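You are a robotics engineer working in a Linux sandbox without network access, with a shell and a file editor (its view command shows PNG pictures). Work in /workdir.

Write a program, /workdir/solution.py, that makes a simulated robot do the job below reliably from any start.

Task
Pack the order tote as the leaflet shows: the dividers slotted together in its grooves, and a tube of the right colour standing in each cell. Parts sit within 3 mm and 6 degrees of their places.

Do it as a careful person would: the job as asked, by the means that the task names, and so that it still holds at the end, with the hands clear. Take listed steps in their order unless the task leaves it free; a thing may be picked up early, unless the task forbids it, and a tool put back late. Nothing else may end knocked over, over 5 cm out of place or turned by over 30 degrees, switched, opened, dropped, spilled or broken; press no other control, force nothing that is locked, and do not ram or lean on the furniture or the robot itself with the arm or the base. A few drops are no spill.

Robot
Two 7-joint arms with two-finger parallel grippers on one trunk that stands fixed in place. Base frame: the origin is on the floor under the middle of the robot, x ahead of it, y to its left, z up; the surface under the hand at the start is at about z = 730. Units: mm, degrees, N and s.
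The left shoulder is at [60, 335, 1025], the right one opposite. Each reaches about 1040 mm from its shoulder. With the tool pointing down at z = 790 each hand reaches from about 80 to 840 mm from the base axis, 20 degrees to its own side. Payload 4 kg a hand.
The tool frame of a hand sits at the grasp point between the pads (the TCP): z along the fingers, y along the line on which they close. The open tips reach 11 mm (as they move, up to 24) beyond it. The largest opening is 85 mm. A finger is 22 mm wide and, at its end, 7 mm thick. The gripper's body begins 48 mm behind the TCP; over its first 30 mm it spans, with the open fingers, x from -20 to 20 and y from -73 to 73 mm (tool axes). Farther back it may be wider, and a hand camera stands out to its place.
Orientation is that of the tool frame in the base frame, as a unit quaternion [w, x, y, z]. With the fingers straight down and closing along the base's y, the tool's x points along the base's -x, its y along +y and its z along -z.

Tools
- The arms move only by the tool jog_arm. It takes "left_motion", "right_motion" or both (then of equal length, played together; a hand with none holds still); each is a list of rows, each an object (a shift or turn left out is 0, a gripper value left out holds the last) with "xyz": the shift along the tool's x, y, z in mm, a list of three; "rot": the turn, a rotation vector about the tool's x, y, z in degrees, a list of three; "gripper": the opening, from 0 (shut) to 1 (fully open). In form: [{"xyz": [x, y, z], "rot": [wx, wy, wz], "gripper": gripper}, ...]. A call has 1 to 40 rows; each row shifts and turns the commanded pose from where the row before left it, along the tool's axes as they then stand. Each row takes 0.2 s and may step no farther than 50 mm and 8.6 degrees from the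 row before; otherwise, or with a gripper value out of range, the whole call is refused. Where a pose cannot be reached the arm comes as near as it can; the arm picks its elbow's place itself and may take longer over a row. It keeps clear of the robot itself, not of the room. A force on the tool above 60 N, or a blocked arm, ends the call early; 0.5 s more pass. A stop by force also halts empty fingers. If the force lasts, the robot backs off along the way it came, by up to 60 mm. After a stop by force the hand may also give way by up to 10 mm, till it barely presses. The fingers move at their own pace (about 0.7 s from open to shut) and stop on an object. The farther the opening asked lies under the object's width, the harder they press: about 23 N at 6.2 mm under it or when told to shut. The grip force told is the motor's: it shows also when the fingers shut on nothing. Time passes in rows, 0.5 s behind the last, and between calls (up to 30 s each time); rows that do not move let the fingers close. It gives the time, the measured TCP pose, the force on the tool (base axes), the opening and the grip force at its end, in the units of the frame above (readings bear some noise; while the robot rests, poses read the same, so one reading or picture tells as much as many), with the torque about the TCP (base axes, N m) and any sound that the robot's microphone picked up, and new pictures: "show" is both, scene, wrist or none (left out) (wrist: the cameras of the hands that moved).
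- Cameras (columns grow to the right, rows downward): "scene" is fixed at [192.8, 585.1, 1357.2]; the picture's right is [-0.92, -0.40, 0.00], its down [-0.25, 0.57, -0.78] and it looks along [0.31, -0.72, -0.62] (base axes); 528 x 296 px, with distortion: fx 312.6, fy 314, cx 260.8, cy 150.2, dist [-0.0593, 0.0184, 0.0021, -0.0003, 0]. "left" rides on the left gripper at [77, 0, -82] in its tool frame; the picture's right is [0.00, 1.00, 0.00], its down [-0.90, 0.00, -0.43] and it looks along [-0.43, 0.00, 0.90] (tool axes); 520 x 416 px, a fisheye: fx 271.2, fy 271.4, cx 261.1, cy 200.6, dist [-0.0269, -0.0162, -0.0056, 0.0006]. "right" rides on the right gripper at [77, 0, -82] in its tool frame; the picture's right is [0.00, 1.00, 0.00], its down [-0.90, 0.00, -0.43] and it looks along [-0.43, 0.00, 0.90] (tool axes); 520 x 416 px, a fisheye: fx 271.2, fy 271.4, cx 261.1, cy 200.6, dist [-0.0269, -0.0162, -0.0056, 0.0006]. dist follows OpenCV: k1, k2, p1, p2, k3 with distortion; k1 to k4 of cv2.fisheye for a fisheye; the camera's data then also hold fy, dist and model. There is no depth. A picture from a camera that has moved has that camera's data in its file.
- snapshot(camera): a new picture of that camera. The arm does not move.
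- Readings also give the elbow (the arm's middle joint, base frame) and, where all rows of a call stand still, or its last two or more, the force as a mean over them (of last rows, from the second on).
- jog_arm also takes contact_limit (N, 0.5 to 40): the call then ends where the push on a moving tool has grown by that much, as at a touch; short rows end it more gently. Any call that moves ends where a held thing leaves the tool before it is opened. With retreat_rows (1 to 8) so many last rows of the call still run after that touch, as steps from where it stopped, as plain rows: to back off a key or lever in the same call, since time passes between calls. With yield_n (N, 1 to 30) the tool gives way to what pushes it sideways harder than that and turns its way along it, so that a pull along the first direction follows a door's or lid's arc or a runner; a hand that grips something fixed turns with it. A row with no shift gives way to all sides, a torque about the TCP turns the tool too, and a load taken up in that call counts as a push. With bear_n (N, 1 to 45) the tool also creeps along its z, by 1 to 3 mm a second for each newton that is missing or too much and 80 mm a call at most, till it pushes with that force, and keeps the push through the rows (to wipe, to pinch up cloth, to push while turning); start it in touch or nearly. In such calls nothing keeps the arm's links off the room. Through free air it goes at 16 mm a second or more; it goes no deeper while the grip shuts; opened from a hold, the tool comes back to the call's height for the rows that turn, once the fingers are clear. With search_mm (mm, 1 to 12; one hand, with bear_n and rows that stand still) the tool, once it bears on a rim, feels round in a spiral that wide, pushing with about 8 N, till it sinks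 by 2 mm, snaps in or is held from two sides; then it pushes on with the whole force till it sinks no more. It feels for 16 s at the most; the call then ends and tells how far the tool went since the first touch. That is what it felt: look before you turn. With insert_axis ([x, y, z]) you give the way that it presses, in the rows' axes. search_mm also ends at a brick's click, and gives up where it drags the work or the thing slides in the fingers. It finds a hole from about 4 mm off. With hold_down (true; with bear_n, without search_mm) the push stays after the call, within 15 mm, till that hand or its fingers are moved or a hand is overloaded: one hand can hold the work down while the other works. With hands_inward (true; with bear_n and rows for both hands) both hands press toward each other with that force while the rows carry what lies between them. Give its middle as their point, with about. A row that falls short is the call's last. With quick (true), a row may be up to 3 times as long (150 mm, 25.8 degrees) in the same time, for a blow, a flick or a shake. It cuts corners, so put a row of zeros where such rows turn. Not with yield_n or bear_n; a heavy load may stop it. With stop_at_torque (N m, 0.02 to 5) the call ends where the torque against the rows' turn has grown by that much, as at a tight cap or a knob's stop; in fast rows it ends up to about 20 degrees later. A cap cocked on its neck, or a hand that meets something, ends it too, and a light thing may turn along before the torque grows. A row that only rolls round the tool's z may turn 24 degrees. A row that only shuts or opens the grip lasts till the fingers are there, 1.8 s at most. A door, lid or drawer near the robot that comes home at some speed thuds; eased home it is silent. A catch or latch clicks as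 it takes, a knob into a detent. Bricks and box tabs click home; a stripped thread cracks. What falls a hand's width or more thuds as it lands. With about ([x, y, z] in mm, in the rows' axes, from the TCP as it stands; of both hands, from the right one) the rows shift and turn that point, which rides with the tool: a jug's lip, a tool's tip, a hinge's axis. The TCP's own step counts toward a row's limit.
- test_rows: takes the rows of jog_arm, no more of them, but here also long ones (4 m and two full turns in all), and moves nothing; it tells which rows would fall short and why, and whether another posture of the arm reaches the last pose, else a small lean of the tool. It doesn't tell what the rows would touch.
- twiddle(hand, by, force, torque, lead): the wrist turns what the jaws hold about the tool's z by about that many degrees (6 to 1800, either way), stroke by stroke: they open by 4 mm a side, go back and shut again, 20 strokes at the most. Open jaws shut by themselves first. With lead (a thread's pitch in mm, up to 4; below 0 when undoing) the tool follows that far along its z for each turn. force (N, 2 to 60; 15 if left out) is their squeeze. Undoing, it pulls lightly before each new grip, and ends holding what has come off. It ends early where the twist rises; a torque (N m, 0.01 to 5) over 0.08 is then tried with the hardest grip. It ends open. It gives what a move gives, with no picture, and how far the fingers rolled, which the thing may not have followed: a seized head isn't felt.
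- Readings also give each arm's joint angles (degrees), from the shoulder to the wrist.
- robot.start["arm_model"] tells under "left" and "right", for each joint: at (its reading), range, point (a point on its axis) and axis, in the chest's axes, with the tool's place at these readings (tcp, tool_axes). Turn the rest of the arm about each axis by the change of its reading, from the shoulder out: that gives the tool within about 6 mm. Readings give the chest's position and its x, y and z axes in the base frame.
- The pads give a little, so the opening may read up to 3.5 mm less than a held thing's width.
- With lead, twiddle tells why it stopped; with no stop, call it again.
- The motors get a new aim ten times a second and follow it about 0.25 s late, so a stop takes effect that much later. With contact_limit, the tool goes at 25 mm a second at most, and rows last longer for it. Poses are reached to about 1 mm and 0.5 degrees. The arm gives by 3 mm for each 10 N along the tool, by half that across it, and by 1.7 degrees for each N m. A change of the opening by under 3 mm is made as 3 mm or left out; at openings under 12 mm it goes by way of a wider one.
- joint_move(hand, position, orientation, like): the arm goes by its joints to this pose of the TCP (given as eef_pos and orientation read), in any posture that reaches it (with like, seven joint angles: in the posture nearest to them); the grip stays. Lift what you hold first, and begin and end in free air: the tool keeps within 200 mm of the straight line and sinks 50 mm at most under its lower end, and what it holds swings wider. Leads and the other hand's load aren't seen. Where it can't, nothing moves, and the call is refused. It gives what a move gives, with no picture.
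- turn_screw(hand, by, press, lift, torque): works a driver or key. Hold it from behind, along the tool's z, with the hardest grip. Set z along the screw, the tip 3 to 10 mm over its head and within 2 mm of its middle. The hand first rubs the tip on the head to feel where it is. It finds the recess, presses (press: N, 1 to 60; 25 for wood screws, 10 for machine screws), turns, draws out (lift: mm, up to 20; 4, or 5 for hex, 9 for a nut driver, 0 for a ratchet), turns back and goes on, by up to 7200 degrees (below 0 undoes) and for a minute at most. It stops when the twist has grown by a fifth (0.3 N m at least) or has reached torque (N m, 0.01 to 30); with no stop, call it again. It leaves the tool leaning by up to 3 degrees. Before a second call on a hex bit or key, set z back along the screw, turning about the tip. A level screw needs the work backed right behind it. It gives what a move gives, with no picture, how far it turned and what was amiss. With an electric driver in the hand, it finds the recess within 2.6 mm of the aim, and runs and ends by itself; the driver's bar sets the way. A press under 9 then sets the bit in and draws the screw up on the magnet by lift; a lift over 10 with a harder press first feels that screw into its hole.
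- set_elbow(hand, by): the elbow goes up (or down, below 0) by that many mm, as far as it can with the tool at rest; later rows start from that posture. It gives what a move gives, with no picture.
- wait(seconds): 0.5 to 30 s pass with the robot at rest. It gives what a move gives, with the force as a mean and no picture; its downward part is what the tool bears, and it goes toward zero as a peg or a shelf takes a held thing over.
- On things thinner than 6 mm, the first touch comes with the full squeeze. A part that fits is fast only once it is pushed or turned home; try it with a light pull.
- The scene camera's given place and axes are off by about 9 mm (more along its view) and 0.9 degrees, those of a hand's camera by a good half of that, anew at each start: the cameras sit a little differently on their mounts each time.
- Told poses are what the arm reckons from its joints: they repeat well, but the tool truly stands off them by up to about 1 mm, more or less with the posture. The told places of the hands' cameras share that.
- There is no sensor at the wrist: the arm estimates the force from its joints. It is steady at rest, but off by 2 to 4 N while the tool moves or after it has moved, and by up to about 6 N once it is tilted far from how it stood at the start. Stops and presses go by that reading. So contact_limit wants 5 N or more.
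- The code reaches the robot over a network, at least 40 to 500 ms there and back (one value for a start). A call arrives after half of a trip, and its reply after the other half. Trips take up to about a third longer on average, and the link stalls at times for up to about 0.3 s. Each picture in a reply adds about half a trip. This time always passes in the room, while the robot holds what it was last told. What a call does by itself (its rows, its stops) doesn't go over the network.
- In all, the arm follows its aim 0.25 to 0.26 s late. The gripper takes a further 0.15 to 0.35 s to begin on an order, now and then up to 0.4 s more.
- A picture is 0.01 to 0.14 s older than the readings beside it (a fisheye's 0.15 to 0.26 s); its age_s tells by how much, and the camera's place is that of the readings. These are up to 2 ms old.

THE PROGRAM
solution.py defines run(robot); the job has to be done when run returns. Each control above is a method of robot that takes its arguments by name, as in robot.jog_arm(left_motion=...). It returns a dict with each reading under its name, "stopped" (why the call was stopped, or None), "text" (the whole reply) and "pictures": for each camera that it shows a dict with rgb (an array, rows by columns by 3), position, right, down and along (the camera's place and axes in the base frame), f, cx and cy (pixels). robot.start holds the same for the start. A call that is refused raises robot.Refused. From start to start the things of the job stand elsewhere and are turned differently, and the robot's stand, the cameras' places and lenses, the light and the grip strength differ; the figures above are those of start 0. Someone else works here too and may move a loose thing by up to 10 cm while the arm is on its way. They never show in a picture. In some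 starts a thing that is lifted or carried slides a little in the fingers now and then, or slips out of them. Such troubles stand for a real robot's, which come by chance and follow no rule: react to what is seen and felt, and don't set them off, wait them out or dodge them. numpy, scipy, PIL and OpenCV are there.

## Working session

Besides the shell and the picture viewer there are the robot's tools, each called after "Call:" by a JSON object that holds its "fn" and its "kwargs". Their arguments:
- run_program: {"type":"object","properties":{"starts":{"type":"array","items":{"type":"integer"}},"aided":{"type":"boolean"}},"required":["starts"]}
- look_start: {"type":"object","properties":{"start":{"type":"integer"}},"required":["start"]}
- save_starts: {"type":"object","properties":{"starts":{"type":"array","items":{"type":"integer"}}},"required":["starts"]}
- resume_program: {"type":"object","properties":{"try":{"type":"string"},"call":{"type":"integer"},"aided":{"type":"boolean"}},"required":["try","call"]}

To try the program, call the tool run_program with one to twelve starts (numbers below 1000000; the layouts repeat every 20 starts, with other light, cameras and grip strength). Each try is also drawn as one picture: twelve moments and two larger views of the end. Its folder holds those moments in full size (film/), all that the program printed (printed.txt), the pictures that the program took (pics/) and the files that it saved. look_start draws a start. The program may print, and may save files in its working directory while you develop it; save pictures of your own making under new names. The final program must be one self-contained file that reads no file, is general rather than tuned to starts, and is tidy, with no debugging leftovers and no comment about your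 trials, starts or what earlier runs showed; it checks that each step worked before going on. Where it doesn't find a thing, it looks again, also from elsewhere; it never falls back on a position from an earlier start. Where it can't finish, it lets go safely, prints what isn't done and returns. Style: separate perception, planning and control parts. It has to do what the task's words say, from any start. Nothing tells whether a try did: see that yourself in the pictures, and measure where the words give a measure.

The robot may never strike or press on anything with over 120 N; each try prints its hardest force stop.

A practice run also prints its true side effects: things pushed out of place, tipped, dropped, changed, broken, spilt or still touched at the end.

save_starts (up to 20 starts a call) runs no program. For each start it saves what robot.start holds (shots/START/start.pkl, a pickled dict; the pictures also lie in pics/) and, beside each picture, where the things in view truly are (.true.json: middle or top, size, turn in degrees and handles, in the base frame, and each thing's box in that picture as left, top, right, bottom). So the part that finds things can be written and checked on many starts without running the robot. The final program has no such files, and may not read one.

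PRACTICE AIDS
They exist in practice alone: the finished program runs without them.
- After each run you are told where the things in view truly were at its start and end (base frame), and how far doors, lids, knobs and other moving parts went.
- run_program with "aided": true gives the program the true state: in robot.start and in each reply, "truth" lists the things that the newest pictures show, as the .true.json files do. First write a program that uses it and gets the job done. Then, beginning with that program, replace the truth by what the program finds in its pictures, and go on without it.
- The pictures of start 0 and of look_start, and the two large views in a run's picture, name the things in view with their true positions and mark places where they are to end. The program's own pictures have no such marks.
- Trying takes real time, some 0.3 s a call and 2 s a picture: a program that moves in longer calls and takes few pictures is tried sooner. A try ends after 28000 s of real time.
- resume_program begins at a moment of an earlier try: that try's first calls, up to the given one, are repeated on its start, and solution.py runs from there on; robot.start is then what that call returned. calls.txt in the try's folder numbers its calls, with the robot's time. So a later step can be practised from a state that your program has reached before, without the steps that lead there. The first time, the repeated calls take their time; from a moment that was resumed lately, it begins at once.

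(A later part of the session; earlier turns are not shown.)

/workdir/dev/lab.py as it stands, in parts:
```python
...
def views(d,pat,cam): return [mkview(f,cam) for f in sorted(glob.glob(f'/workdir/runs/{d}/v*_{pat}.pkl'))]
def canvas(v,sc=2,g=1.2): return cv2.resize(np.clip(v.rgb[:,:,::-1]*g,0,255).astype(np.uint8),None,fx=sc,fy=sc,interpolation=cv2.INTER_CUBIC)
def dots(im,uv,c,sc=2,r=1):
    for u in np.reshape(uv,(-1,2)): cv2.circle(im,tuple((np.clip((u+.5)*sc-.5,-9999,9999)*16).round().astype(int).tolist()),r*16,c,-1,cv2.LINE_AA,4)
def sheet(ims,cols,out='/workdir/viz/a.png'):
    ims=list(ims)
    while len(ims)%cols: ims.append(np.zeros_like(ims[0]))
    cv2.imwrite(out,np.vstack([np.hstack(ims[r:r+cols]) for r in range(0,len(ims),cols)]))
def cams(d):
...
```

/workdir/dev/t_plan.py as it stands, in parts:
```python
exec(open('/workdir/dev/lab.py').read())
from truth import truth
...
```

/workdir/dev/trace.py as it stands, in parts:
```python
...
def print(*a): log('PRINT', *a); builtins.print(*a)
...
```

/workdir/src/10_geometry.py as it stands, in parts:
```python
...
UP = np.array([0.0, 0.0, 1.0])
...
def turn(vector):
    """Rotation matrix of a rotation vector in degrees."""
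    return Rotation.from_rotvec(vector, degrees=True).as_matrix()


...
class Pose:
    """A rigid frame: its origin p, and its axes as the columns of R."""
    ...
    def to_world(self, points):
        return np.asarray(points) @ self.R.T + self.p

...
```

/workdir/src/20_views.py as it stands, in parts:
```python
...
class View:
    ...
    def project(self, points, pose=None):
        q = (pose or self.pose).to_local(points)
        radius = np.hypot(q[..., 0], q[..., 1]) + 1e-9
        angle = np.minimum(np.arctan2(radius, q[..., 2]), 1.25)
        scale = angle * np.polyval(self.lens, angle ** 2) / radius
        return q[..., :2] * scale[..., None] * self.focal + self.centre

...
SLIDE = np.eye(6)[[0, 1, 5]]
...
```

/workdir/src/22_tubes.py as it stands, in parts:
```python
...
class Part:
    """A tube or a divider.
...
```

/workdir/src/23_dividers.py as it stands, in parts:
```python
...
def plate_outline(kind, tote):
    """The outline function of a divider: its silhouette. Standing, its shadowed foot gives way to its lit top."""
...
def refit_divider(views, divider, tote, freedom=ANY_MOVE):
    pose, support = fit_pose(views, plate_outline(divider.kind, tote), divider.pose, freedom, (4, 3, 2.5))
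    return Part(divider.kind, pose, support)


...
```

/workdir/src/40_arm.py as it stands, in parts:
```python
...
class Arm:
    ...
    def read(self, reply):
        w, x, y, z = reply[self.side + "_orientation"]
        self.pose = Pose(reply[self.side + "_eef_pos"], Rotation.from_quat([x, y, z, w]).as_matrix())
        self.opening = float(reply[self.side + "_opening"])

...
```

```bash
cd /workdir && cut -c1-210 runs/010_start0/log.txt | head -120
```

```text
  #1 l joint_move t3 [ 400.   380.2 1029.8] y90  o85.2 F [-1. -0.  0.] J [-12   6  -4 103   0  71  98]  
  #2 r joint_move t6 [ 400.  -380.6 1030.1] y-90  o85.2 F [-1.  1.  2.] J [-10   6  -1 103   0  71  98]  
  #3 r t10 [ 468.9    1.2 1028.3] y-90  o85.2 F [-1.  0.  0.] J [ 31  32 -15  68   8  82  46] PIC find_the_tote 
  #4 r t13 [ 469.9 -200.1 1030.2] y-90  o85.2 F [-0.  1. -0.] J [  8  18 -14  88   4  74  69] PIC find_the_tote 
  #5 r t16 [ 398.8 -379.7 1030.8] y-90  o85.2 F [-1.  1.  0.] J [-14   6  -6 103   1  71  98]  
  #6 l t18 [ 469.6  199.2 1030.3] y90  o85.2 F [-0.  0. -0.] J [ 10  18 -10  88   3  74  70] PIC find_the_tote 
  #7 l t21 [ 400.4  381.1 1030.4] y90  o85.2 F [-0.  1.  0.] J [-10   6  -2 103   0  71  99]  
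  #8 r t24 [ 600.4 -100.1 1030.3] y-90  o85.2 F [-1. -1. -0.] J [19 41 -9 50  6 89 64] PIC find_the_tote 
  #9 r t28 [ 399.  -380.5 1030.1] y-90  o85.2 F [-0. -0. -0.] J [-13   6  -5 103   1  71  98]  
  #10 l t31 [335.2 -26.  936.2] y90  o85.2 F [1. 2. 1.] J [ 38  27 -21  95  10  60  28] PIC calibrate 
  #11 l t34 [556.6 -26.6 937.1] y90  o85.2 F [-0.  1.  0.] J [ 28  48 -17  56  13  78  47] PIC calibrate 
  #12 l t37 [427.4 -42.4 938.1] y45 [ -0. -20.   0.] o85.2 F [-1.  1.  0.] J [ 42  29 -20  96  35  51  56] PIC calibrate 
  #13 l t44 [ 400.5 -121.1  926.7] y-180 [20.  0. -0.] o85.2 F [-0.  1.  1.] J [ 60  55   6  44   6  98 -57] PIC calibrate 
  #14 l t47 [400.8 -23.7 928.1] y180 [-20.   0.   0.] o85.2 F [-2. -1. -1.] J [ 28  25 -10 103 -18  42 -24] PIC calibrate 
  #15 l t52 [ 446.6 -119.7  934.7] y-90  o85.2 F [-1.  1. -1.] J [  60   45   22   62  -16   76 -129] PIC calibrate 
  #16 l t57 [459.6 -40.3 939.5] y135 [-0. 18.  0.] o85.2 F [-2.  1. -1.] J [ 31  49 -14  55  -2  90   4] PIC calibrate 
CAL 1 [ 79.5  -2.1 -77.7] [1. 1. 1.] [440.  -75.6 791.2] -0.09
  #17 l t62 [ 401.7  380.2 1029.9] y90  o85.2 F [-0.  1.  0.] J [-21   7 -14 102   2  71  97]  
  #18 r t64 [ 549.5 -120.7  933.9] y-90  o85.2 F [-1. -1.  0.] J [ 17  36 -10  78   6  67  62] PIC calibrate 
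  #19 r t67 [ 329.9 -121.7  933.2] y-90  o85.2 F [-0.  1. -1.] J [ 25  14 -15 115   4  52  48] PIC calibrate 
  #20 r t71 [ 421.5 -107.   937.5] y-45 [  0. -20.   0.] o85.2 F [-1.  0.  0.] J [ 26  15 -17 116  30  38  71] PIC calibrate 
  #21 r t76 [ 394.6 -124.6  925.5] y180 [20. -0.  0.] o85.2 F [ 0.  0. -0.] J [ 15  16  -2 116 -27  45   2] PIC calibrate 
  #22 r t79 [394.3 -26.9 925.7] y-180 [-20.  -0.   0.] o85.2 F [-1.  1.  0.] J [ 60  36  15  82   5  77 -48] PIC calibrate 
  #23 r t84 [440.4 -29.9 933.9] y90  o85.2 F [-1. -0. -1.] J [  59   32   33   89  -18   65 -112] PIC calibrate 
  #24 r t89 [ 453.5 -108.4  936.3] y-135 [ 0. 18. -0.] o85.2 F [-0.  1. -2.] J [23 37 -2 78 -6 82 22] PIC calibrate 
CAL -1 [ 75.3  -2.  -90.9] [1. 1. 1.] [440.1 -75.1 793.2] 0.0
  #25 r t95 [ 484.5 -269.2  985.9] y-45 [  0. -22.   0.] o85.2 F [-0.  1. -1.] J [ -4   7 -17 116  11  36 116] PIC read_the_leaflet 
  #26 r t98 [ 503.1 -105.   992.2] y-15 [ -0. -23.   0.] o85.2 F [-0.  1. -0.] J [ 18  18 -21 101  28  47 110] PIC read_the_leaflet 
LEAF rrbg yrbb yyrg [762. -94. 821.] [211. 160.  70.]
INSPECT [ 420. -315.  793.]
  #27 r t101 [ 520.9 -319.9  920. ] y-60 [-9.  9.  0.] o85.2 F [-1.  1. -0.] J [  0  35 -10  84  14  73 106] PIC inspect 
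  #28 r t104 [ 395.6 -317.7  930. ] y-60 [-9. -9.  0.] o85.2 F [-0.  0.  0.] J [  1   8 -11 123  18  42  95] PIC inspect 
  #29 r t107 [ 320.8 -442.9  899.5] y-120 [ 9. -9.  0.] o85.2 F [-0.  2. -1.] J [-31   8   7 131 -21  40 114] PIC inspect 
  #30 r t110 [ 466.8 -439.1  896.7] y-90 [18. 18. -0.] o85.2 F [-2. -0. -1.] J [-21  40   1  82 -10  81 116] PIC inspect 
SCENE filled 0 missing ['green', 'green', 'blue', 'blue', 'blue', 'red', 'red', 'red', 'red', 'yellow', 'yellow', 'yellow'] short[ 450.  -325.5  763.2] m0.68; short[ 404.9 -325.4  763.2] m0.77; short[ 314.7 -32
INSPECT [420. 165. 793.]
  #31 r t114 [ 399.7 -379.4 1030.5] y-90  o85.2 F [-2.  0. -0.] J [ -9   6   0 103   0  71  98]  
  #32 l t117 [467.5 288.3 897.3] y90 [-18.  18.   0.] o85.2 F [-2.  1. -1.] J [-16  38 -17  89  -7  73  95] PIC inspect 
  #33 l t120 [384.1 306.5 912.9] y60  o85.2 F [-1. -1.  1.] J [-15  14 -22 119   7  48 108] PIC inspect 
  #34 l t122 [422.3 139.5 930.1] y30 [ 9. -9.  0.] o85.2 F [-1.  1. -0.] J [ 16  23 -28 106  28  57  91] PIC inspect 
  #35 l t125 [521.8 168.6 919.4] y60 [ 9.  9. -0.] o85.2 F [-2.  0. -0.] J [ 11  41 -21  75  17  79  86] PIC inspect 
SCENE filled 0 missing ['blue', 'red'] blue[511.2  89.6 777.2] m0.88; green[299.9 156.5 777.2] m0.88; yellow[301.1 223.5 777.2] m0.84; yellow[441.3  89.1 777.2] m0.77; blue[509.7 158.6 777.2] m0.76; red[509.9 2
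INSPECT [550. 165. 793.]
  #36 l t129 [596.6 288.9 897.5] y90 [-18.  18.   0.] o85.2 F [-1. -1. -1.] J [-13  54 -20  56  -2  89  88] PIC inspect 
  #37 l t133 [466.3 277.  888.9] y120 [-18. -18.   0.] o85.2 F [-1. -1.  0.] J [-31  21 -30 125 -23  21  85] PIC inspect 
  #38 l t137 [552.6 139.5 931. ] y30 [ 9. -9.  0.] o85.2 F [-1.  1. -0.] J [ 15  34 -21  85  27  62 105] PIC inspect 
  #39 l t140 [663.3 157.3 912.5] y60  o85.2 F [-2. -1.  0.] J [  9  51 -18  53  14  78  96] PIC inspect 
SCENE filled 0 missing ['red'] blue[370.8  89.2 777.2] m0.93; yellow[442.5  90.  777.2] m0.92; green[370.  157.  777.2] m0.86; blue[512.4  90.1 777.2] m0.76; red[371.  225.9 777.2] m0.74; yellow[441.3 223.4 777
INSPECT [310. 165. 793.]
  #40 l t144 [356.7 288.  897.7] y90 [-18.  17.   0.] o85.2 F [-0.  1. -0.] J [-24  27 -22 111  -8  62  97] PIC inspect 
  #41 l t148 [302.2 279.  912.6] y30  o85.2 F [0. 0. 0.] J [-23   6 -37 130   5  45 133] PIC inspect 
  #42 l t150 [323.8 100.9 927. ] y-0 [ 9. -9.  0.] o85.2 F [-1.  0.  0.] J [ 17  21 -45 114  32  59 101] PIC inspect 
  #43 l t154 [425.4 154.8 911.5] y30 [18. 18. -0.] o85.2 F [-2.  1.  1.] J [ 12  43 -33  82  23  88 102] PIC inspect 
SCENE filled 0 missing [] blue[368.9  87.7 777.2] m0.75; yellow[440.3  88.6 777.2] m0.73; blue[509.2 158.6 777.2] m0.71; red[298.6  90.1 777.2] m0.68; red[529.8 241.8 790.5] z[-0.66, -0.62, 0.43] x[0.68, -0.25,
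PLAN -1 long[ 495.  -325.3  763.2] m0.58 -> long [21.  0. -2.] open 25 grip [0. 0. 4.] 
  #44 l t158 [ 399.7  379.8 1031.6] y90  o85.2 F [-1.  0.  1.] J [-25   7 -19 102   2  71  96]  
  #45 r t160 [ 454.1 -325.3  875.8] y-90  o85.2 F [ 0.  0. -1.] J [ -2  24  -3 111   2  45  88] PIC pick 
  #46 r t163 [ 535.6 -325.   876.2] y-90  o85.2 F [-0.  0. -0.] J [ 0 33 -1 95  1 52 89] PIC pick 
REFIT pick long[ 495.  -325.3  763.2] m0.58 => [-0.1 -0.2  0. ] m0.78
  #47 r t165 [ 494.5 -325.5  877. ] y-90  o25.2 F [ 0.  0. -1.] J [ -1  28  -2 103   1  48  88]  
  #48 r t166 [ 494.8 -325.3  823.4] y-90  o25.2 F [-1. -0. -2.] J [ -1  34  -2 106   2  40  88]  
  #49 r t169 [ 494.4 -325.5  791.2] y-90  o25.2 F [-1. -0.  1.] J [ -1  38  -2 108   2  35  87]  
  #50 r t170 [ 494.6 -325.5  791.5] y-90  o2.9 F [-1. -0.  1.] J [ -1  37  -2 108   2  35  87]  
  #51 r t174 [460.9 -74.8 857.3] y-90  o2.9 F [ 0.  0. -0.] J [31 34 -2 96  1 49 57] PIC seat 
TOTE [439.8 -75.3 793.2] yaw 0.02 support 0.99
  #52 r t176 [461.3 -75.6 857.3] y-90  o2.9 F [-1.  1. -1.] J [31 34 -2 96  2 49 56]  
  #53 r t180 [461.  -75.6 795.6] y-90  o2.9 F [-2.  1. -0.] J [31 40 -2 99  2 40 56]  STOP  row 15 (right hand): the force on the tool changed by as much as was asked; the
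  #54 r t181 [461.  -75.5 795.6] y-90  o16.8 F [-1.  1. -0.] J [31 40 -2 99  2 40 56]  
  #55 r t183 [460.9 -75.6 880.4] y-90  o16.8 F [-1.  1. -1.] J [31 32 -3 95  2 53 56]  
  #56 r t185 [421.1 -75.2 880.4] y-90  o85.2 F [ 0. -0.  1.] J [ 33  29  -3 102   2  50  53] PIC put 
  #57 r t187 [500.3 -75.6 880.1] y-90  o85.2 F [-1.  1. -0.] J [28 36 -3 88  3 56 58] PIC put 
REFIT put long[460.8 -75.2 767.2] m1.00 => None
PRINT Setback: a long divider does not stand where it was put.
INSPECT [500. -76. 880.]
  #58 r t189 [563.3 -89.  926.1] y-90 [-8.  9.  0.] o85.2 F [-2.  0. -1.] J [27 49  0 55  3 88 62] PIC inspect 
  #59 r t192 [475.6 -78.9 930.9] y-60 [-9. -9.  0.] o85.2 F [ 0.  1. -2.] J [36 29 -5 91 18 60 71] PIC inspect 
  #60 r t195 [ 439.4 -213.7  903.2] y-90 [ 9. -9.  0.] o85.2 F [-0.  2. -1.] J [  5  17  -8 119  -8  34  84] PIC inspect 
  #61 r t197 [ 547.1 -199.7  896.7] y-90 [18. 18. -0.] o85.2 F [-2.  0. -1.] J [ -1  46  -9  71 -13  80  88] PIC inspect 
TOTE [439.9 -75.1 793.2] yaw -0.02 support 0.99
SCENE filled 0 missing ['long'] blue[368.9  87.7 777.2] m0.75; yellow[440.3  88.6 777.2] m0.73; blue[509.2 158.6 777.2] m0.71; red[438.9 158.7 777.2] m0.63; blue[535.8  88.5 815. ] z[-0.94, 0.02, -0.34] x[-0.34
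INSPECT [440. -75. 793.]
  #62 r t202 [540.7 -78.7 918.8] y-60 [-9.  9.  0.] o85.2 F [-0.  0. -1.] J [26 47 -8 60  9 86 86] PIC inspect 
  #63 r t205 [443.4 -50.6 930.7] y-30 [-9. -9.  0.] o85.2 F [-0. -0. -0.] J [ 34  29 -14  92  22  61  92] PIC inspect 
  #64 r t208 [ 416.7 -203.4  911.2] y-60 [ 8. -9.  0.] o85.2 F [-0.  1. -2.] J [  2  14 -16 122  -3  34 106] PIC inspect 
  #65 r t210 [ 523.4 -186.9  888.2] y-60 [18. 18. -0.] o85.2 F [-2. -1. -1.] J [ -3  44 -14  77 -10  74 115] PIC inspect 
TOTE [439.9 -75.2 793.2] yaw -0.02 support 0.98
SCENE filled 0 missing ['long'] blue[368.9  87.7 777.2] m0.75; yellow[440.3  88.6 777.2] m0.73; blue[509.2 158.6 777.2] m0.71; red[298.6  90.1 777.2] m0.68; green[368.2 155.9 777.2] m0.65; red[438.9 158.7 777.2
INSPECT [580. -75. 793.]
  #66 r t216 [615.9 -67.1 913.7] y-120  o85.2 F [-0.  1. -1.] J [29 48  8 57 -7 75 39] PIC inspect 
  #67 r t219 [526.6 -97.8 942.6] y-90 [-18. -18.   0.] o85.2 F [-0.  1.  0.] J [50 32 15 89 20 58 42] PIC inspect 
  #68 r t223 [ 452.9 -174.4  935.2] y-150 [ 18. -18.   0.] o85.2 F [ 0.  1. -0.] J [ 17  11   6 123 -33  28  46] PIC inspect 
  #69 r t226 [ 564.6 -164.9  927.7] y-150 [18. 18. -0.] o85.2 F [-1. -1. -0.] J [  5  47  -5  63 -16  86  25] PIC inspect 
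SCENE filled 0 missing [] blue[509.2 158.6 777.2] m0.71; yellow[441.6  88.6 777.2] m1.00; blue[511.7  89.5 777.2] m0.99; long[459.6 -83.  765.7] z[0.15, 0.0, 0.99] x[-0.0, 1.0, 0.0] m0.55
PLAN -1 long[459.6 -83.  765.7] z[0.15, 0.0, 0.99] x[-0.0, 1.0, 0.0] m0.55 -> long [21.  0. -2.] open 25 grip [0. 0. 4.] 
  #70 r t232 [437.8 -83.  884. ] y-90 [ 0.  9. -0.] o85.2 F [-0.  0. -1.] J [ 20  35 -16  91   5  62  54] PIC pick 
  #71 r t234 [516.5 -83.3 871.8] y-90 [-0.  9.  0.] o85.2 F [-1.  0. -1.] J [ 18  44 -14  76   6  68  58] PIC pick 
REFIT pick long[459.6 -83.  765.7] z[0.15, 0.0, 0.99] x[-0.0, 1.0, 0.0] m0.55 => None
PRINT Setback: a long divider is not where it was.
INSPECT [516. -83. 872.]
  #72 r t236 [578.4 -96.9 925.9] y-90 [-9.  9.  0.] o85.2 F [-0.  1. -1.] J [ 22  51 -11  52  12  90  59] PIC inspect 
  #73 r t239 [492.2 -85.8 931.2] y-60 [-9. -9.  0.] o85.2 F [-0.  1. -1.] J [ 27  31 -16  89  24  62  68] PIC inspect 
  #74 r t242 [ 455.1 -222.   903. ] y-90 [ 9. -9.  0.] o85.2 F [-1.  1. -2.] J [ -5  19 -19 116   0  35  78] PIC inspect 
  #75 r t244 [ 562.6 -206.8  896.8] y-90 [18. 18. -0.] o85.2 F [-2.  0. -1.] J [ -6  50 -19  66  -6  82  83] PIC inspect 
TOTE [440.2 -74.9 793.2] yaw -0.00 support 1.00
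SCENE filled 0 missing ['long'] blue[368.9  87.7 777.2] m0.75; blue[509.2 158.6 777.2] m0.71; yellow[441.6  88.6 777.2] m1.00; blue[511.7  89.5 777.2] m0.99
INSPECT [580. -75. 793.]
  #76 r t250 [616.6 -66.4 913.4] y-120  o85.2 F [-1.  1. -1.] J [24 48 -3 58  2 74 33] PIC inspect 
  #77 r t253 [527.1 -98.1 943.3] y-90 [-18. -18.   0.] o85.2 F [-1.  1. -1.] J [41 32  1 88 28 61 36] PIC inspect 
  #78 r t257 [ 453.6 -174.   934. ] y-150 [ 18. -18.   0.] o85.2 F [-1.  0.  0.] J [  3  12 -10 123 -27  26  40] PIC inspect 
  #79 r t259 [ 564.2 -164.2  929.3] y-150 [17. 18. -0.] o85.2 F [-1.  0. -0.] J [  0  47 -14  63 -10  85  21] PIC inspect 
SCENE filled 0 missing [] yellow[441.9  88.6 777.2] m0.99; blue[511.9  89.5 777.2] m0.98; long[459.9 -67.4 765.4] z[-0.14, 0.01, -0.99] x[0.0, 1.0, 0.01] m0.48
PRINT Setback: no long divider can be taken.
INSPECT [ 564. -164.  929.]
  #80 r t265 [ 589.5 -167.7  931.2] y-120 [-9.  9.  0.] o85.2 F [-1.  1. -2.] J [ 15  48 -11  56  13  88  35] PIC inspect 
  #81 r t268 [ 510.5 -187.4  942.7] y-90 [-17. -18.   0.] o85.2 F [ 0.  1. -0.] J [ 25  25 -11 101  36  55  33] PIC inspect 
  #82 r t272 [ 437.  -264.6  899.1] y-150 [ 8. -9.  0.] o85.2 F [-0.  0. -1.] J [ -7  16 -13 121  -7  34  31] PIC inspect 
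  #83 r t275 [ 548.7 -253.3  928.9] y-150 [18. 18. -0.] o85.2 F [-1.  1. -1.] J [ -9  45 -14  68  -8  85  29] PIC inspect 
SCENE filled 0 missing [] short[ 450.  -325.5  763.2] m0.68; short[ 404.9 -325.4  763.2] m0.77; long[459.9 -67.4 765.4] z[-0.14, 0.01, -0.99] x[0.0, 1.0, 0.01] m0.48
PRINT Setback: no long divider can be taken.
INSPECT [ 549. -253.  929.]
```

```bash
cd /workdir && cat src/23_dividers.py && cat dev/lab.py
```

```text
# ----------------------------------------------------------------------------------------------
# Perception: dividers
# ----------------------------------------------------------------------------------------------


def in_sight(view, points, tote):
    """Which points a view shows, with neither the hand nor a wall of the tote in the way."""
    eye, local = tote.to_local(view.pose.p), tote.to_local(points)
    at_rim = eye[:2] + (local[..., :2] - eye[:2]) * (eye[2] / (eye[2] - local[..., 2:]))
    enters, passes = (np.abs(at_rim) < TOTE_INNER).all(-1), (np.abs(at_rim) > TOTE_OUTER).any(-1)
    return view.sees(points) & ((local[..., 2] > 0) | np.where(over_tote(tote, points), enters, passes))


def plate_corners(kind):
    half = DIVIDER_LENGTH[kind] / 2
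    return np.array([[-half, 0, 0], [half, 0, 0], [half, 0, -DIVIDER_HEIGHT], [-half, 0, -DIVIDER_HEIGHT]])


def plate_border(kind, spacing):
    """A divider's border, each point with the way into the plate."""
    corners = plate_corners(kind)
    ways = unit(np.roll(corners, -1, 0) - corners)
    return Edges.join(Edges.line(corners[k - 1] + 4 * ways[k - 1], corners[k] - 4 * ways[k - 1], ways[k], CARD, spacing)
                      for k in range(4))


def plate_outline(kind, tote):
    """The outline function of a divider: its silhouette. Standing, its shadowed foot gives way to its lit top."""
    border = plate_border(kind, 4.0)

    def outline(view, pose):
        eye = pose.to_local(view.pose.p)
        across = unit(np.cross(border.tangents, border.points - eye))
        depth = (across * border.toward).sum(1)
        across *= np.where(depth < 0, -1, 1)[:, None]
        faces = np.sign(across) * [0, DIVIDER_THICKNESS / 2, 0]
        edges = Edges(border.points - faces, border.tangents, across, border.mix)
        edges = edges.where((np.abs(depth) > 0.12) | (border.toward[:, 0] == 0))
        if pose.R[2, 2] > 0.9999:
            top = border.toward[:, 2] < 0
            strip = Edges(border.points + faces, border.tangents, -across, border.mix + BRIGHT).where(top)
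            edges = Edges.join([edges.where(edges.points[:, 2] > 10 - DIVIDER_HEIGHT), strip])
        return edges.where(in_sight(view, pose.to_world(edges.points), tote))

    return outline


def plate_merit(views, taken, tote, kind, middles, turns, margin):
    """For many poses of a divider: how well there is card inside its border and none outside of it."""
    border = plate_border(kind, 13.0)
    points, tangents, inward = (np.einsum("nij,kj->nki", turns, v) for v in
                                (border.points + DIVIDER_HEIGHT / 2 * UP, border.tangents, border.toward))
    points += middles[:, None]
    ends = border.toward[:, :1] != 0
    total, weight = 0.0, 0.0
    for view, known in zip(views, taken):
        across = unit(np.cross(tangents, points - view.pose.p))
        across *= np.where((across * inward).sum(-1, keepdims=True) < 0, -1, 1)
        inner = view.project(points + margin * inward)
        outer = view.project(points - (margin + 1.5) * np.where(ends, inward, across))
        seen = in_sight(view, points, tote) * (1 - 0.8 * sample(known, inner))
        beyond = sample(view.card, outer) * (1 - 0.6 * sample(known, outer))
        total += (seen * sample(view.card, inner) * (1 - beyond)).sum(1)
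        weight += seen.sum(1)
    return total / np.maximum(weight, 0.5 * len(views) * len(border.points))


def search_plate(views, taken, tote, kind, middle, yaw):
    """The best pose for a divider about a place and heading, by ever finer random trials."""
    chance, count = np.random.default_rng(0), 500
    middles = middle + chance.normal(size=(count, 3)) * [14, 6, 8] @ turn(yaw * UP).T
    turns = turn(yaw * UP) @ turn(chance.normal(size=(count, 1)) * [0, 8, 0]) @ turn(
        chance.uniform(-90, 90, (count, 1)) * [1, 0, 0])
    corners = plate_corners(kind) + DIVIDER_HEIGHT / 2 * UP
    for size in 0.75 ** np.arange(9):
        sunk = np.maximum(tote.p[2] - RIM_OVER_TABLE - 2 - middles[:, 2] - (turns[:, 2] @ corners.T).min(1), 0)
        merit = plate_merit(views, taken, tote, kind, middles, turns, 1.5 + 5 * size) - 0.02 * sunk
        order = np.argsort(-merit)[:25]
        best = Part(kind, Pose(middles[order[0]], turns[order[0]]) @ Pose(DIVIDER_HEIGHT / 2 * UP), merit[order[0]])
        parents = np.tile(order, 10)
        jitter = size * chance.normal(size=(len(parents), 6)) * (np.arange(len(parents)) >= len(order))[:, None]
        middles = middles[parents] + np.einsum("nij,nj->ni", turns[parents], jitter[:, :3] * [7, 4, 5])
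        turns = turns[parents] @ turn(jitter[:, 3:] * [12, 4, 3])
    return best


def slot_contrast(views, divider):
    """How clearly the slots show where they belong: in a long divider's top edge, in a short one's bottom edge."""
    places, depths = ((-PITCH, 0, PITCH), (6, 18)) if divider.kind == "long" else ((-PITCH / 2, PITCH / 2), (30, 42))
    points = np.array([[[(x + aside, 0, -z) for aside in (-6, 0, 6)] for z in np.linspace(*depths, 6)] for x in places])
    points, contrast = divider.pose.to_world(points), 0.0
    for view in views:
        shade = np.log(sample(view.rgb, view.project(points)) + 5).mean(1)
        dips = np.minimum(np.abs(shade[:, 1] - shade[:, 0]).max(1), np.abs(shade[:, 1] - shade[:, 2]).max(1))
        contrast += np.minimum(dips, 0.3) @ view.sees(points).all((1, 2))
    return contrast


def refit_divider(views, divider, tote, freedom=ANY_MOVE):
    pose, support = fit_pose(views, plate_outline(divider.kind, tote), divider.pose, freedom, (4, 3, 2.5))
    return Part(divider.kind, pose, support)


def settled_divider(views, taken, tote, guess):
    """Fits a roughly placed divider and tells its top edge. Standing or lying flat on a floor is preferred."""
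    free = refit_divider(views, guess, tote)
    flipped = free.at(free.pose @ Pose(-DIVIDER_HEIGHT * UP, turn([180, 0, 0])))
    free = max(free, flipped, key=lambda way: slot_contrast(views, way) + 0.05 * way.pose.R[2, 2])
    along, floors, rests = level(heading(free.pose.R[:, 0])), floors_at(tote, free.middle), []
    if free.tilt < 12 and abs(free.pose.p[2] - floors[0] - DIVIDER_HEIGHT) < 9:
        rests.append(Pose(free.pose.p, turn(heading(along) * UP)).at_height(floors[0] + DIVIDER_HEIGHT))
    if abs(free.pose.R[2, 1]) > 0.985:
        normal = np.sign(free.pose.R[2, 1]) * UP
        flat = Pose(free.pose.p, np.column_stack([along, normal, np.cross(along, normal)]))
        heights = np.append(floors, floors[0] + RAIL_SIZE) + DIVIDER_THICKNESS / 2
        rests += [flat.at_height(height) for height in heights if abs(height - free.middle[2]) < 5]
    fits = [free] + [refit_divider(views, free.at(pose), tote, SLIDE) for pose in rests]
    merits = plate_merit(views, taken, tote, free.kind, np.array([fit.middle for fit in fits]),
                         np.array([fit.pose.R for fit in fits]), 2.5)
    best = np.argmax(merits + 0.1 * (np.arange(len(fits)) > 0))
    return Part(free.kind, fits[best].pose, merits[best])


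def silhouettes(view, dividers):
    image = np.zeros(view.card.shape, np.uint8)
    for divider in dividers:
        corners = plate_corners(divider.kind)
        pixels = view.project(divider.pose.to_world(np.vstack(np.linspace(corners, np.roll(corners, -1, 0), 8, False, axis=1))))
        cv2.fillPoly(image, [pixels.round().astype(np.int32)], 1)
    return cv2.dilate(image, np.ones((9, 9), np.uint8)).astype(np.float32)


def find_dividers(views, tote, middle, span, known, kinds):
    """The dividers within span of a point, other than the known ones. kinds lists those that there may be."""
    pitch, kinds, found = 3.0, list(kinds), []
    table = plane_grid(Pose(middle).at_height(tote.p[2] - RIM_OVER_TABLE), span, span, pitch)
    space = table[:, :, None] + np.arange(1.5, 100, 4.5)[:, None] * UP
    pixels, seen = [view.project(space) for view in views], np.array([in_sight(view, space, tote) for view in views])
    hull = np.where(seen, [sample(view.card, at) for view, at in zip(views, pixels)], 1).min(0) * (seen.sum(0) >= 3)
    yaws, bars = np.arange(0, 180, 7.5), []
    for yaw in yaws:
        offsets = np.abs(plane_grid(Pose([0, 0, 0]), 54, 54, pitch) @ turn(yaw * UP))
        bars.append((offsets[..., 0] < 52) * ramp(offsets[..., 1], 7, 2))
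    for _ in range(len(kinds) + 3):
        taken = [silhouettes(view, known + found) for view in views]
        fresh = hull * ((seen * [1 - sample(image, at) for image, at in zip(taken, pixels)]).sum(0) > 1.5)
        plan = np.minimum(fresh.sum(2), 8)
        ridges = np.array([cv2.filter2D(plan, -1, bar / bar.sum(), borderType=cv2.BORDER_CONSTANT) for bar in bars])
        k, i, j = np.unravel_index(ridges.argmax(), ridges.shape)
        if ridges[k, i, j] < 0.8 or not kinds:
            break
        offsets = np.abs((table - table[i, j]) @ turn(yaws[k] * UP))
        ridge = (offsets[..., 0] < 70) & (offsets[..., 1] < 8)
        seed = np.average(space[ridge].reshape(-1, 3), 0, fresh[ridge].ravel())
        guess = max((search_plate(views, taken, tote, kind, seed, yaws[k]) for kind in sorted(set(kinds))),
                    key=lambda guess: guess.merit)
        hull[ridge] = 0
        if guess.merit > 0.45:
            found.append(settled_divider(views, taken, tote, guess))
            kinds.remove(guess.kind)
    return found


import glob,pickle,sys,time,os,re
sys.path.insert(0,"/workdir/dev")
exec(''.join(open(f).read() for f in sorted(glob.glob('/workdir/src/*.py'))))
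np.set_printoptions(suppress=True,precision=2,linewidth=200)
S9=[1,2,3,5,8,9,11,13,16,17,18,19]
def load(f): return pickle.load(open(f,'rb'))
def mkview(f,cam):
    p=load(f); v=View(p,p['tcp'],p['open'],cam); v.name=os.path.basename(f)[:-4]; v.truth=p.get('truth'); return v
def views(d,pat,cam): return [mkview(f,cam) for f in sorted(glob.glob(f'/workdir/runs/{d}/v*_{pat}.pkl'))]
def canvas(v,sc=2,g=1.2): return cv2.resize(np.clip(v.rgb[:,:,::-1]*g,0,255).astype(np.uint8),None,fx=sc,fy=sc,interpolation=cv2.INTER_CUBIC)
def dots(im,uv,c,sc=2,r=1):
    for u in np.reshape(uv,(-1,2)): cv2.circle(im,tuple((np.clip((u+.5)*sc-.5,-9999,9999)*16).round().astype(int).tolist()),r*16,c,-1,cv2.LINE_AA,4)
def sheet(ims,cols,out='/workdir/viz/a.png'):
    ims=list(ims)
    while len(ims)%cols: ims.append(np.zeros_like(ims[0]))
    cv2.imwrite(out,np.vstack([np.hstack(ims[r:r+cols]) for r in range(0,len(ims),cols)]))
def cams(d):
    f=f'/workdir/runs/{d}/cal.pk'
    if not os.path.exists(f):
        out={}; T=None
        for side in 'rl':
            c=HandCamera(); vs=views(d,side+'_cal*',c)+views(d,side+'_over',c)[:1]+views(d,side+'_leaf',c)+views(d,side+'_first',c)
            if not vs: continue
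            T=T or search_tote(vs[0],np.r_[vs[0].pose.p[:2],793.],200,[-4,0,4])[0]
            t=calibrate(c,vs,T); out[side]=(c.mount.p,c.mount.R,c.gain,t.p,t.R)
        pickle.dump(out,open(f,'wb'))
    r={}
    for side,(p,R,g,tp,tR) in load(f).items():
        c=HandCamera(); c.mount=Pose(p,R); c.gain=g; c.tote=Pose(tp,tR); r[side]=c
    return r
```

```bash
cd /workdir && cat src/20_views.py src/21_tote.py
```

```text
# ----------------------------------------------------------------------------------------------
# Perception: views and edge fitting
# ----------------------------------------------------------------------------------------------

BRIGHT = np.array([1.0, 1.0, 1.0]) / 3
BLUISH = np.array([-0.7, 0.0, 0.7])
CARD = np.zeros(3)      # in place of a colour mix: go by the view's card map


def ramp(value, low, high):
    return np.clip((value - low) / (high - low), 0, 1)


def chroma(rgb):
    """Redness and yellowness, whatever the brightness."""
    red, green, blue = np.moveaxis(rgb + 2, -1, 0)
    total = red + green + blue
    return (red - green) / total, ((red + green) / 2 - blue) / total


def cap_colours(rgb):
    """For each cap colour, how surely each pixel has it."""
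    a, b = chroma(cv2.GaussianBlur(rgb, (0, 0), 0.8))
    lit = ramp(rgb.max(-1), 25, 40)
    vivid = np.maximum(ramp(b, 0.19, 0.23), ramp(b, 0.085, 0.115) * ramp(rgb[..., 1], 155, 185))
    return {"red": lit * ramp(a - 0.5 * b, 0.025, 0.065),
            "blue": lit * ramp(-b, 0.07, 0.11),
            "green": lit * ramp(-a, 0.075, 0.105) * ramp(b + 0.22 * a, -0.003, 0.009),
            "yellow": lit * ramp(b - 2.8 * a, 0.025, 0.06) * ramp(a, -0.05, -0.025) * vivid}


def card_colour(rgb):
    """How surely each pixel shows a divider: a brown that is more ochre than the wood around it."""
    red, green, blue = np.moveaxis(np.log(cv2.GaussianBlur(rgb, (0, 0), 0.7) + 2), -1, 0)
    warm, yellow = red - green, green - blue
    ochre = yellow + 0.5 * warm + 0.07 * green
    brown = (ramp(warm, 0.0, 0.07) * ramp(warm, 0.55, 0.45) * ramp(yellow, 0.12, 0.18) * ramp(yellow, 1.05, 0.9)
             * ramp(rgb.max(-1), 14, 22))

    def spread(image):
        return cv2.blur(cv2.blur(image, (121, 121)), (121, 121))

    usual = wood = min(np.median(np.append(ochre[brown > 0.5], 0.75)), 0.85)
    for _ in range(3):
        plain = brown * (ochre < wood + 0.05)
        wood = (spread(plain * ochre) + 0.02 * usual) / (spread(plain) + 0.02)
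    return (brown * ramp(ochre - wood, 0.06, 0.15)).astype(np.float32)


class HandCamera:
    """What is learnt about a hand's camera: its true place on the hand and its colour cast."""

    def __init__(self):
        self.mount = CAMERA
        self.gain = np.ones(3, np.float32)


class View:
    """A fisheye picture with the pose of the hand that took it."""

    def __init__(self, picture, tcp, opening, camera):
        u, _, vt = np.linalg.svd(np.column_stack([picture["right"], picture["down"], picture["along"]]))
        self.tool = Pose(tcp, u @ vt @ CAMERA.R.T)
        self.camera, self.opening = camera, opening
        self.focal = np.array([picture["f"], picture.get("fy", picture["f"])])
        self.centre = np.array([picture["cx"], picture["cy"]])
        self.lens = np.r_[np.asarray(picture["dist"], float)[3::-1], 1.0]
        self.raw = cv2.GaussianBlur(np.asarray(picture["rgb"], np.float32), (0, 0), 0.7)
        self.refresh()

    def refresh(self):
        """Takes over the camera's present calibration."""
        self.pose = self.tool @ self.camera.mount
        self.rgb = self.raw * self.camera.gain
        self.caps, self.card = cap_colours(self.rgb), card_colour(self.rgb)
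        lit = ndimage.binary_fill_holes(cv2.blur(self.raw.max(2), (5, 5)) > 9)
        v, u = np.indices(lit.shape)
        clear = (lit & (np.hypot(u - self.centre[0], v - self.centre[1]) < 272)).astype(np.uint8)
        for prism in hand_prisms(self.opening):
            corners = self.project(self.tool.to_world(prism_corners(*prism)))
            cv2.fillConvexPoly(clear, cv2.convexHull(corners.astype(np.int32)), 0)
        margin = 31 if self.camera.mount is CAMERA else 9
        self.clear = cv2.erode(clear, np.ones((margin, margin), np.uint8)).astype(np.float32)
        self.clear[:3] = self.clear[-3:] = self.clear[:, :3] = self.clear[:, -3:] = 0

    def project(self, points, pose=None):
        q = (pose or self.pose).to_local(points)
        radius = np.hypot(q[..., 0], q[..., 1]) + 1e-9
        angle = np.minimum(np.arctan2(radius, q[..., 2]), 1.25)
        scale = angle * np.polyval(self.lens, angle ** 2) / radius
        return q[..., :2] * scale[..., None] * self.focal + self.centre

    def rays(self, pixels):
        q = (np.asarray(pixels, float) - self.centre) / self.focal
        radius = np.linalg.norm(q, axis=-1, keepdims=True) + 1e-9
        angle = radius
        for _ in range(8):
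            angle = radius / np.polyval(self.lens, angle ** 2)
        return np.concatenate([q * np.sin(angle) / radius, np.cos(angle)], -1) @ self.pose.R.T

    def on_plane(self, pixels, point, normal=UP):
        rays = self.rays(pixels)
        return self.pose.p + rays * ((point - self.pose.p) @ normal / (rays @ normal))[..., None]

    def sees(self, points):
        return sample(self.clear, self.project(points)) > 0.99


def sample(image, pixels):
    """The image's values at any array of pixel places; zero outside of it."""
    flat = np.asarray(pixels, np.float32).reshape(-1, 2)
    padded = np.zeros((-(-max(len(flat), 1) // 4096) * 4096, 2), np.float32)
    padded[:len(flat)] = flat
    values = cv2.remap(image, padded.reshape(-1, 4096, 2), None, cv2.INTER_LINEAR)
    return values.reshape(len(padded), -1)[:len(flat)].reshape(np.shape(pixels)[:-1] + image.shape[2:])


def plane_grid(frame, half_x, half_y, pitch):
    """Points of a frame's x-y plane, indexed by x and then y."""
    x, y = np.meshgrid(np.arange(-half_x, half_x + 1e-6, pitch), np.arange(-half_y, half_y + 1e-6, pitch),
                       indexing="ij")
    return frame.to_world(np.stack([x, y, np.zeros_like(x)], -1))


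@dataclass
class Edges:
    """Points on a thing's edges in its own frame. The colour mix should rise toward one side."""

    points: np.ndarray
    tangents: np.ndarray
    toward: np.ndarray
    mix: np.ndarray

    @staticmethod
    def line(start, end, toward, mix, spacing=5.0):
        start, end = np.asarray(start, float), np.asarray(end, float)
        count = max(2, int(np.linalg.norm(end - start) / spacing) + 1)
        return Edges(np.linspace(start, end, count), *(np.tile(v, (count, 1)) for v in
                                                        (unit(end - start), np.asarray(toward, float), mix)))

    @staticmethod
    def join(parts):
        return Edges(*(np.vstack(column) for column in zip(*(vars(part).values() for part in parts))))

    def where(self, keep):
        return Edges(*(column[keep] for column in vars(self).values()))


@dataclass
class Match:
    """Where a view shows a thing's edge points: pixels on the edges, their normals, and how many were sought."""

    view: View
    points: np.ndarray
    pixels: np.ndarray
    normals: np.ndarray
    sought: int

    def misfit(self, pose, camera_pose=None):
        return ((self.view.project(pose.to_world(self.points), camera_pose) - self.pixels) * self.normals).sum(1)


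def match_edges(view, pose, edges, reach, least=0.035):
    """Looks across each edge point, up to reach pixels, for the colour step that it should make."""
    edges = edges.where(view.sees(pose.to_world(edges.points)))
    pixels = view.project(pose.to_world(edges.points))
    along = unit(view.project(pose.to_world(edges.points + 0.3 * edges.tangents)) - pixels)
    normals = along[:, ::-1] * [-1.0, 1.0]
    side = ((view.project(pose.to_world(edges.points + 0.3 * edges.toward)) - pixels) * normals).sum(1)
    normals *= np.where(side < 0, -1.0, 1.0)[:, None]
    offsets = np.arange(-reach - 1.5, reach + 1.51, 0.5)
    spots = (pixels[:, None, None] + offsets[:, None, None] * normals[:, None, None]
             + np.arange(-2.0, 2.1)[:, None] * along[:, None, None])
    colours = sample(view.rgb, spots).mean(2)
    profile = (colours * edges.mix[:, None]).sum(2) / (colours.mean((1, 2))[:, None] + 10)
    profile += 0.2 * sample(view.card, spots).mean(2) * ~edges.mix.any(1, keepdims=True)
    step, offsets = profile[:, 4:] - profile[:, :-4], offsets[2:-2]
    peaks = (step[:, 1:-1] >= step[:, :-2]) & (step[:, 1:-1] > step[:, 2:])
    merit = np.where(peaks, step[:, 1:-1] * (1 - 0.5 * (offsets[1:-1] / reach) ** 2), 0)
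    best, rows = merit.argmax(1) + 1, np.arange(len(pixels))
    before, top, after = (step[rows, best + k] for k in (-1, 0, 1))
    shift = offsets[best] + 0.25 * (before - after) / np.minimum(before - 2 * top + after, -1e-9)
    found = merit[rows, best - 1] > least
    return Match(view, edges.points[found], (pixels + shift[:, None] * normals)[found], normals[found], len(pixels))


def nudged(pose, change):
    """A pose shifted and turned about its own origin, both in base axes."""
    return Pose(pose.p + change[:3], turn(change[3:]) @ pose.R)


SHIFT = np.eye(6)[[0, 1]]
SLIDE = np.eye(6)[[0, 1, 5]]
SHIFT_AND_RISE = np.eye(6)[[0, 1, 2]]
SLIDE_AND_RISE = np.eye(6)[[0, 1, 2, 5]]
ANY_MOVE = np.eye(6)


def fit_pose(views, outline, pose, freedom, reaches=(6, 4, 2.5)):
    """Moves a thing within its freedom till outline(view, pose) lies on the views' edges.

    Gives the pose and the share of the edge points in sight that bear it out.
    """
    for reach in reaches:
        matches = [match_edges(view, pose, outline(view, pose), reach) for view in views]

        def misfit(at):
            return np.concatenate([match.misfit(at) for match in matches])

        for scale in (reach / 2, reach / 3, reach / 4):
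            errors = misfit(pose)
            slopes = np.column_stack([(misfit(nudged(pose, 0.05 * move)) - errors) / 0.05 for move in freedom])
            weighted = slopes.T / (1 + (errors / scale) ** 2)
            change = np.linalg.solve(weighted @ slopes + 0.3 * np.eye(len(freedom)), -weighted @ errors)
            pose = nudged(pose, change @ freedom)
    sought = sum(match.sought for match in matches)
    return pose, np.count_nonzero(np.abs(misfit(pose)) < 1.0) / max(sought, 12)


# ----------------------------------------------------------------------------------------------
# Perception: the tote, and the cameras' calibration on it
# ----------------------------------------------------------------------------------------------

RIM_COLOUR = np.array([0.89, 1.0, 1.0])


def over_tote(tote, points, margin=0.0):
    return (np.abs(tote.to_local(points)[..., :2]) < np.add(TOTE_OUTER, margin)).all(-1)


def floors_at(tote, point):
    """The heights of what there may be to stand on at a place, the highest first."""
    return tote.p[2] - np.array([TOTE_DEPTH] if over_tote(tote, point) else [RIM_OVER_BOARD, RIM_OVER_TABLE])


def rim_edges(view, tote):
    """The rim's inner and outer edges. The tote's frame lies in the middle of its rim."""
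    eye, parts = tote.to_local(view.pose.p), []
    for axis, side in itertools.product((0, 1), (-1.0, 1.0)):
        out, along = side * np.eye(3)[axis], np.eye(3)[1 - axis] * (TOTE_INNER[1 - axis] - 4)
        inner, outer = out * TOTE_INNER[axis], out * TOTE_OUTER[axis]
        parts.append(Edges.line(inner - along, inner + along, out, BRIGHT))
        wall_in_sight = (eye - outer) @ out / eye[2]
        if not -0.02 < wall_in_sight < 0.1:
            parts.append(Edges.line(outer - along, outer + along, -out, BRIGHT if wall_in_sight > 0 else BLUISH))
    return Edges.join(parts)


def search_tote(view, middle, span, yaws):
    """The best place for the rim within span of a point: a bluish band with darker inside and warmer outside."""
    pitch, best = 2.0, (-np.inf, None)
    for yaw in yaws:
        frame = Pose(middle, turn(yaw * UP))
        pixels = view.project(plane_grid(frame, span + 100, span + 100, pitch))
        colours, clear = sample(view.rgb, pixels), sample(view.clear, pixels)
        light = colours @ BRIGHT + 10
        blue, light, sides = colours @ BLUISH / light, np.log(light), []
        for axis, side in itertools.product((0, 1), (-1, 1)):
            def band(image, beyond):
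                distance = (TOTE_INNER[axis] + TOTE_OUTER[axis]) / 2 + beyond
                return np.roll(image, -side * int(round(distance / pitch)), axis)

            def excess(image, beyond, full):
                return np.clip((band(image, 0) - band(image, beyond)) / full, 0, 1) * band(clear, beyond)

            merit = excess(light, -6, 0.3) + np.maximum(excess(blue, 6, 0.25), excess(light, 6, 0.3))
            merit *= np.clip(band(blue, 0) * 8 + 2, 0, 1) * band(clear, 0) / 2
            sides.append(ndimage.uniform_filter1d(merit, int(2 * TOTE_INNER[1 - axis] / pitch), 1 - axis))
        border = int(100 / pitch)
        merit = (np.sqrt(np.maximum(sides, 0)).mean(0) ** 2)[border:-border, border:-border]
        i, j = np.unravel_index(merit.argmax(), merit.shape)
        if merit[i, j] > best[0]:
            best = merit[i, j], Pose(frame.to_world([i * pitch - span, j * pitch - span, 0]), frame.R)
    return best[1], best[0]


def find_tote(view, middle, span, yaws, freedom=SLIDE):
    """The tote near a point, or None."""
    tote, merit = search_tote(view, middle, span, yaws)
    tote, support = fit_pose([view], rim_edges, tote, freedom, (7, 5, 3, 2.5))
    return tote if merit > 0.3 and support > 0.5 else None


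def calibrate(camera, views, tote):
    """Finds the camera's true mount and the tote from views of it. Gives the tote, or None if they disagree."""
    yaws = heading(tote.R[:, 0]) + np.array([-3.0, 0.0, 3.0])
    seen = [(view, find_tote(view, tote.p, 30, yaws, SLIDE_AND_RISE)) for view in views]
    views = [view for view, pose in seen if pose]
    matches = [match_edges(view, pose, rim_edges(view, pose), 2.5) for view, pose in seen if pose]
    if len(views) < 4:
        return None

    def unpack(x):
        return nudged(tote, x[:4] @ SLIDE_AND_RISE), nudged(CAMERA, x[4:])

    def misfit(x):
        pose, mount = unpack(x)
        return np.concatenate([m.misfit(pose, m.view.tool @ mount) for m in matches] + [x[4:7] / 5, x[7:] / 0.6])

    x = least_squares(misfit, np.zeros(10), loss="soft_l1").x
    for _ in range(2):
        x = least_squares(misfit, x, loss="cauchy", f_scale=0.7).x
        pose, camera.mount = unpack(x)
        for view in views:
            view.refresh()
        matches = [match_edges(view, pose, rim_edges(view, pose), 2.5) for view in views]
    agreeing = sum(np.count_nonzero(np.abs(m.misfit(pose)) < 1.2) > 0.5 * m.sought for m in matches)
    if agreeing < 4:
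        return None
    band = np.vstack([Edges.line([x, -75, 0], [x, 75, 0], UP, UP).points for x in (-64.6, 64.6)])
    colours = np.vstack([sample(view.raw, view.project(pose.to_world(band))) + 1 for view in views])
    camera.gain = (RIM_COLOUR / np.median(colours / colours[:, 1:2], 0)).astype(np.float32)
    for view in views:
        view.refresh()
    return pose
```

```bash
cd /workdir && cat > dev/t_a.py <<'E'
exec(open('/workdir/dev/lab.py').read())
d='010_start0'; C=cams(d); T=C['r'].tote
vs=views(d,'r_put',C['r'])
part=Part('long',T@Pose([21,0,-2],turn(90*UP)))
r=refit_divider(vs,part,T,SLIDE); print(r.middle,r.merit)
ims=[]
for v in vs:
    im=canvas(v); e=plate_outline('long',T)(v,part.pose); dots(im,v.project(part.pose.to_world(e.points)),(0,0,255)); ims.append(im[100:700,120:920])
for v in vs: ims.append(cv2.resize((np.clip(v.card,0,1)*255).astype(np.uint8),None,fx=2,fy=2)[100:700,120:920,None].repeat(3,2))
sheet(ims,2)
E
rm -f viz/a.png; python3 dev/t_a.py
```

```text
[461.   -62.33 767.21] 0.4076086956521739
```

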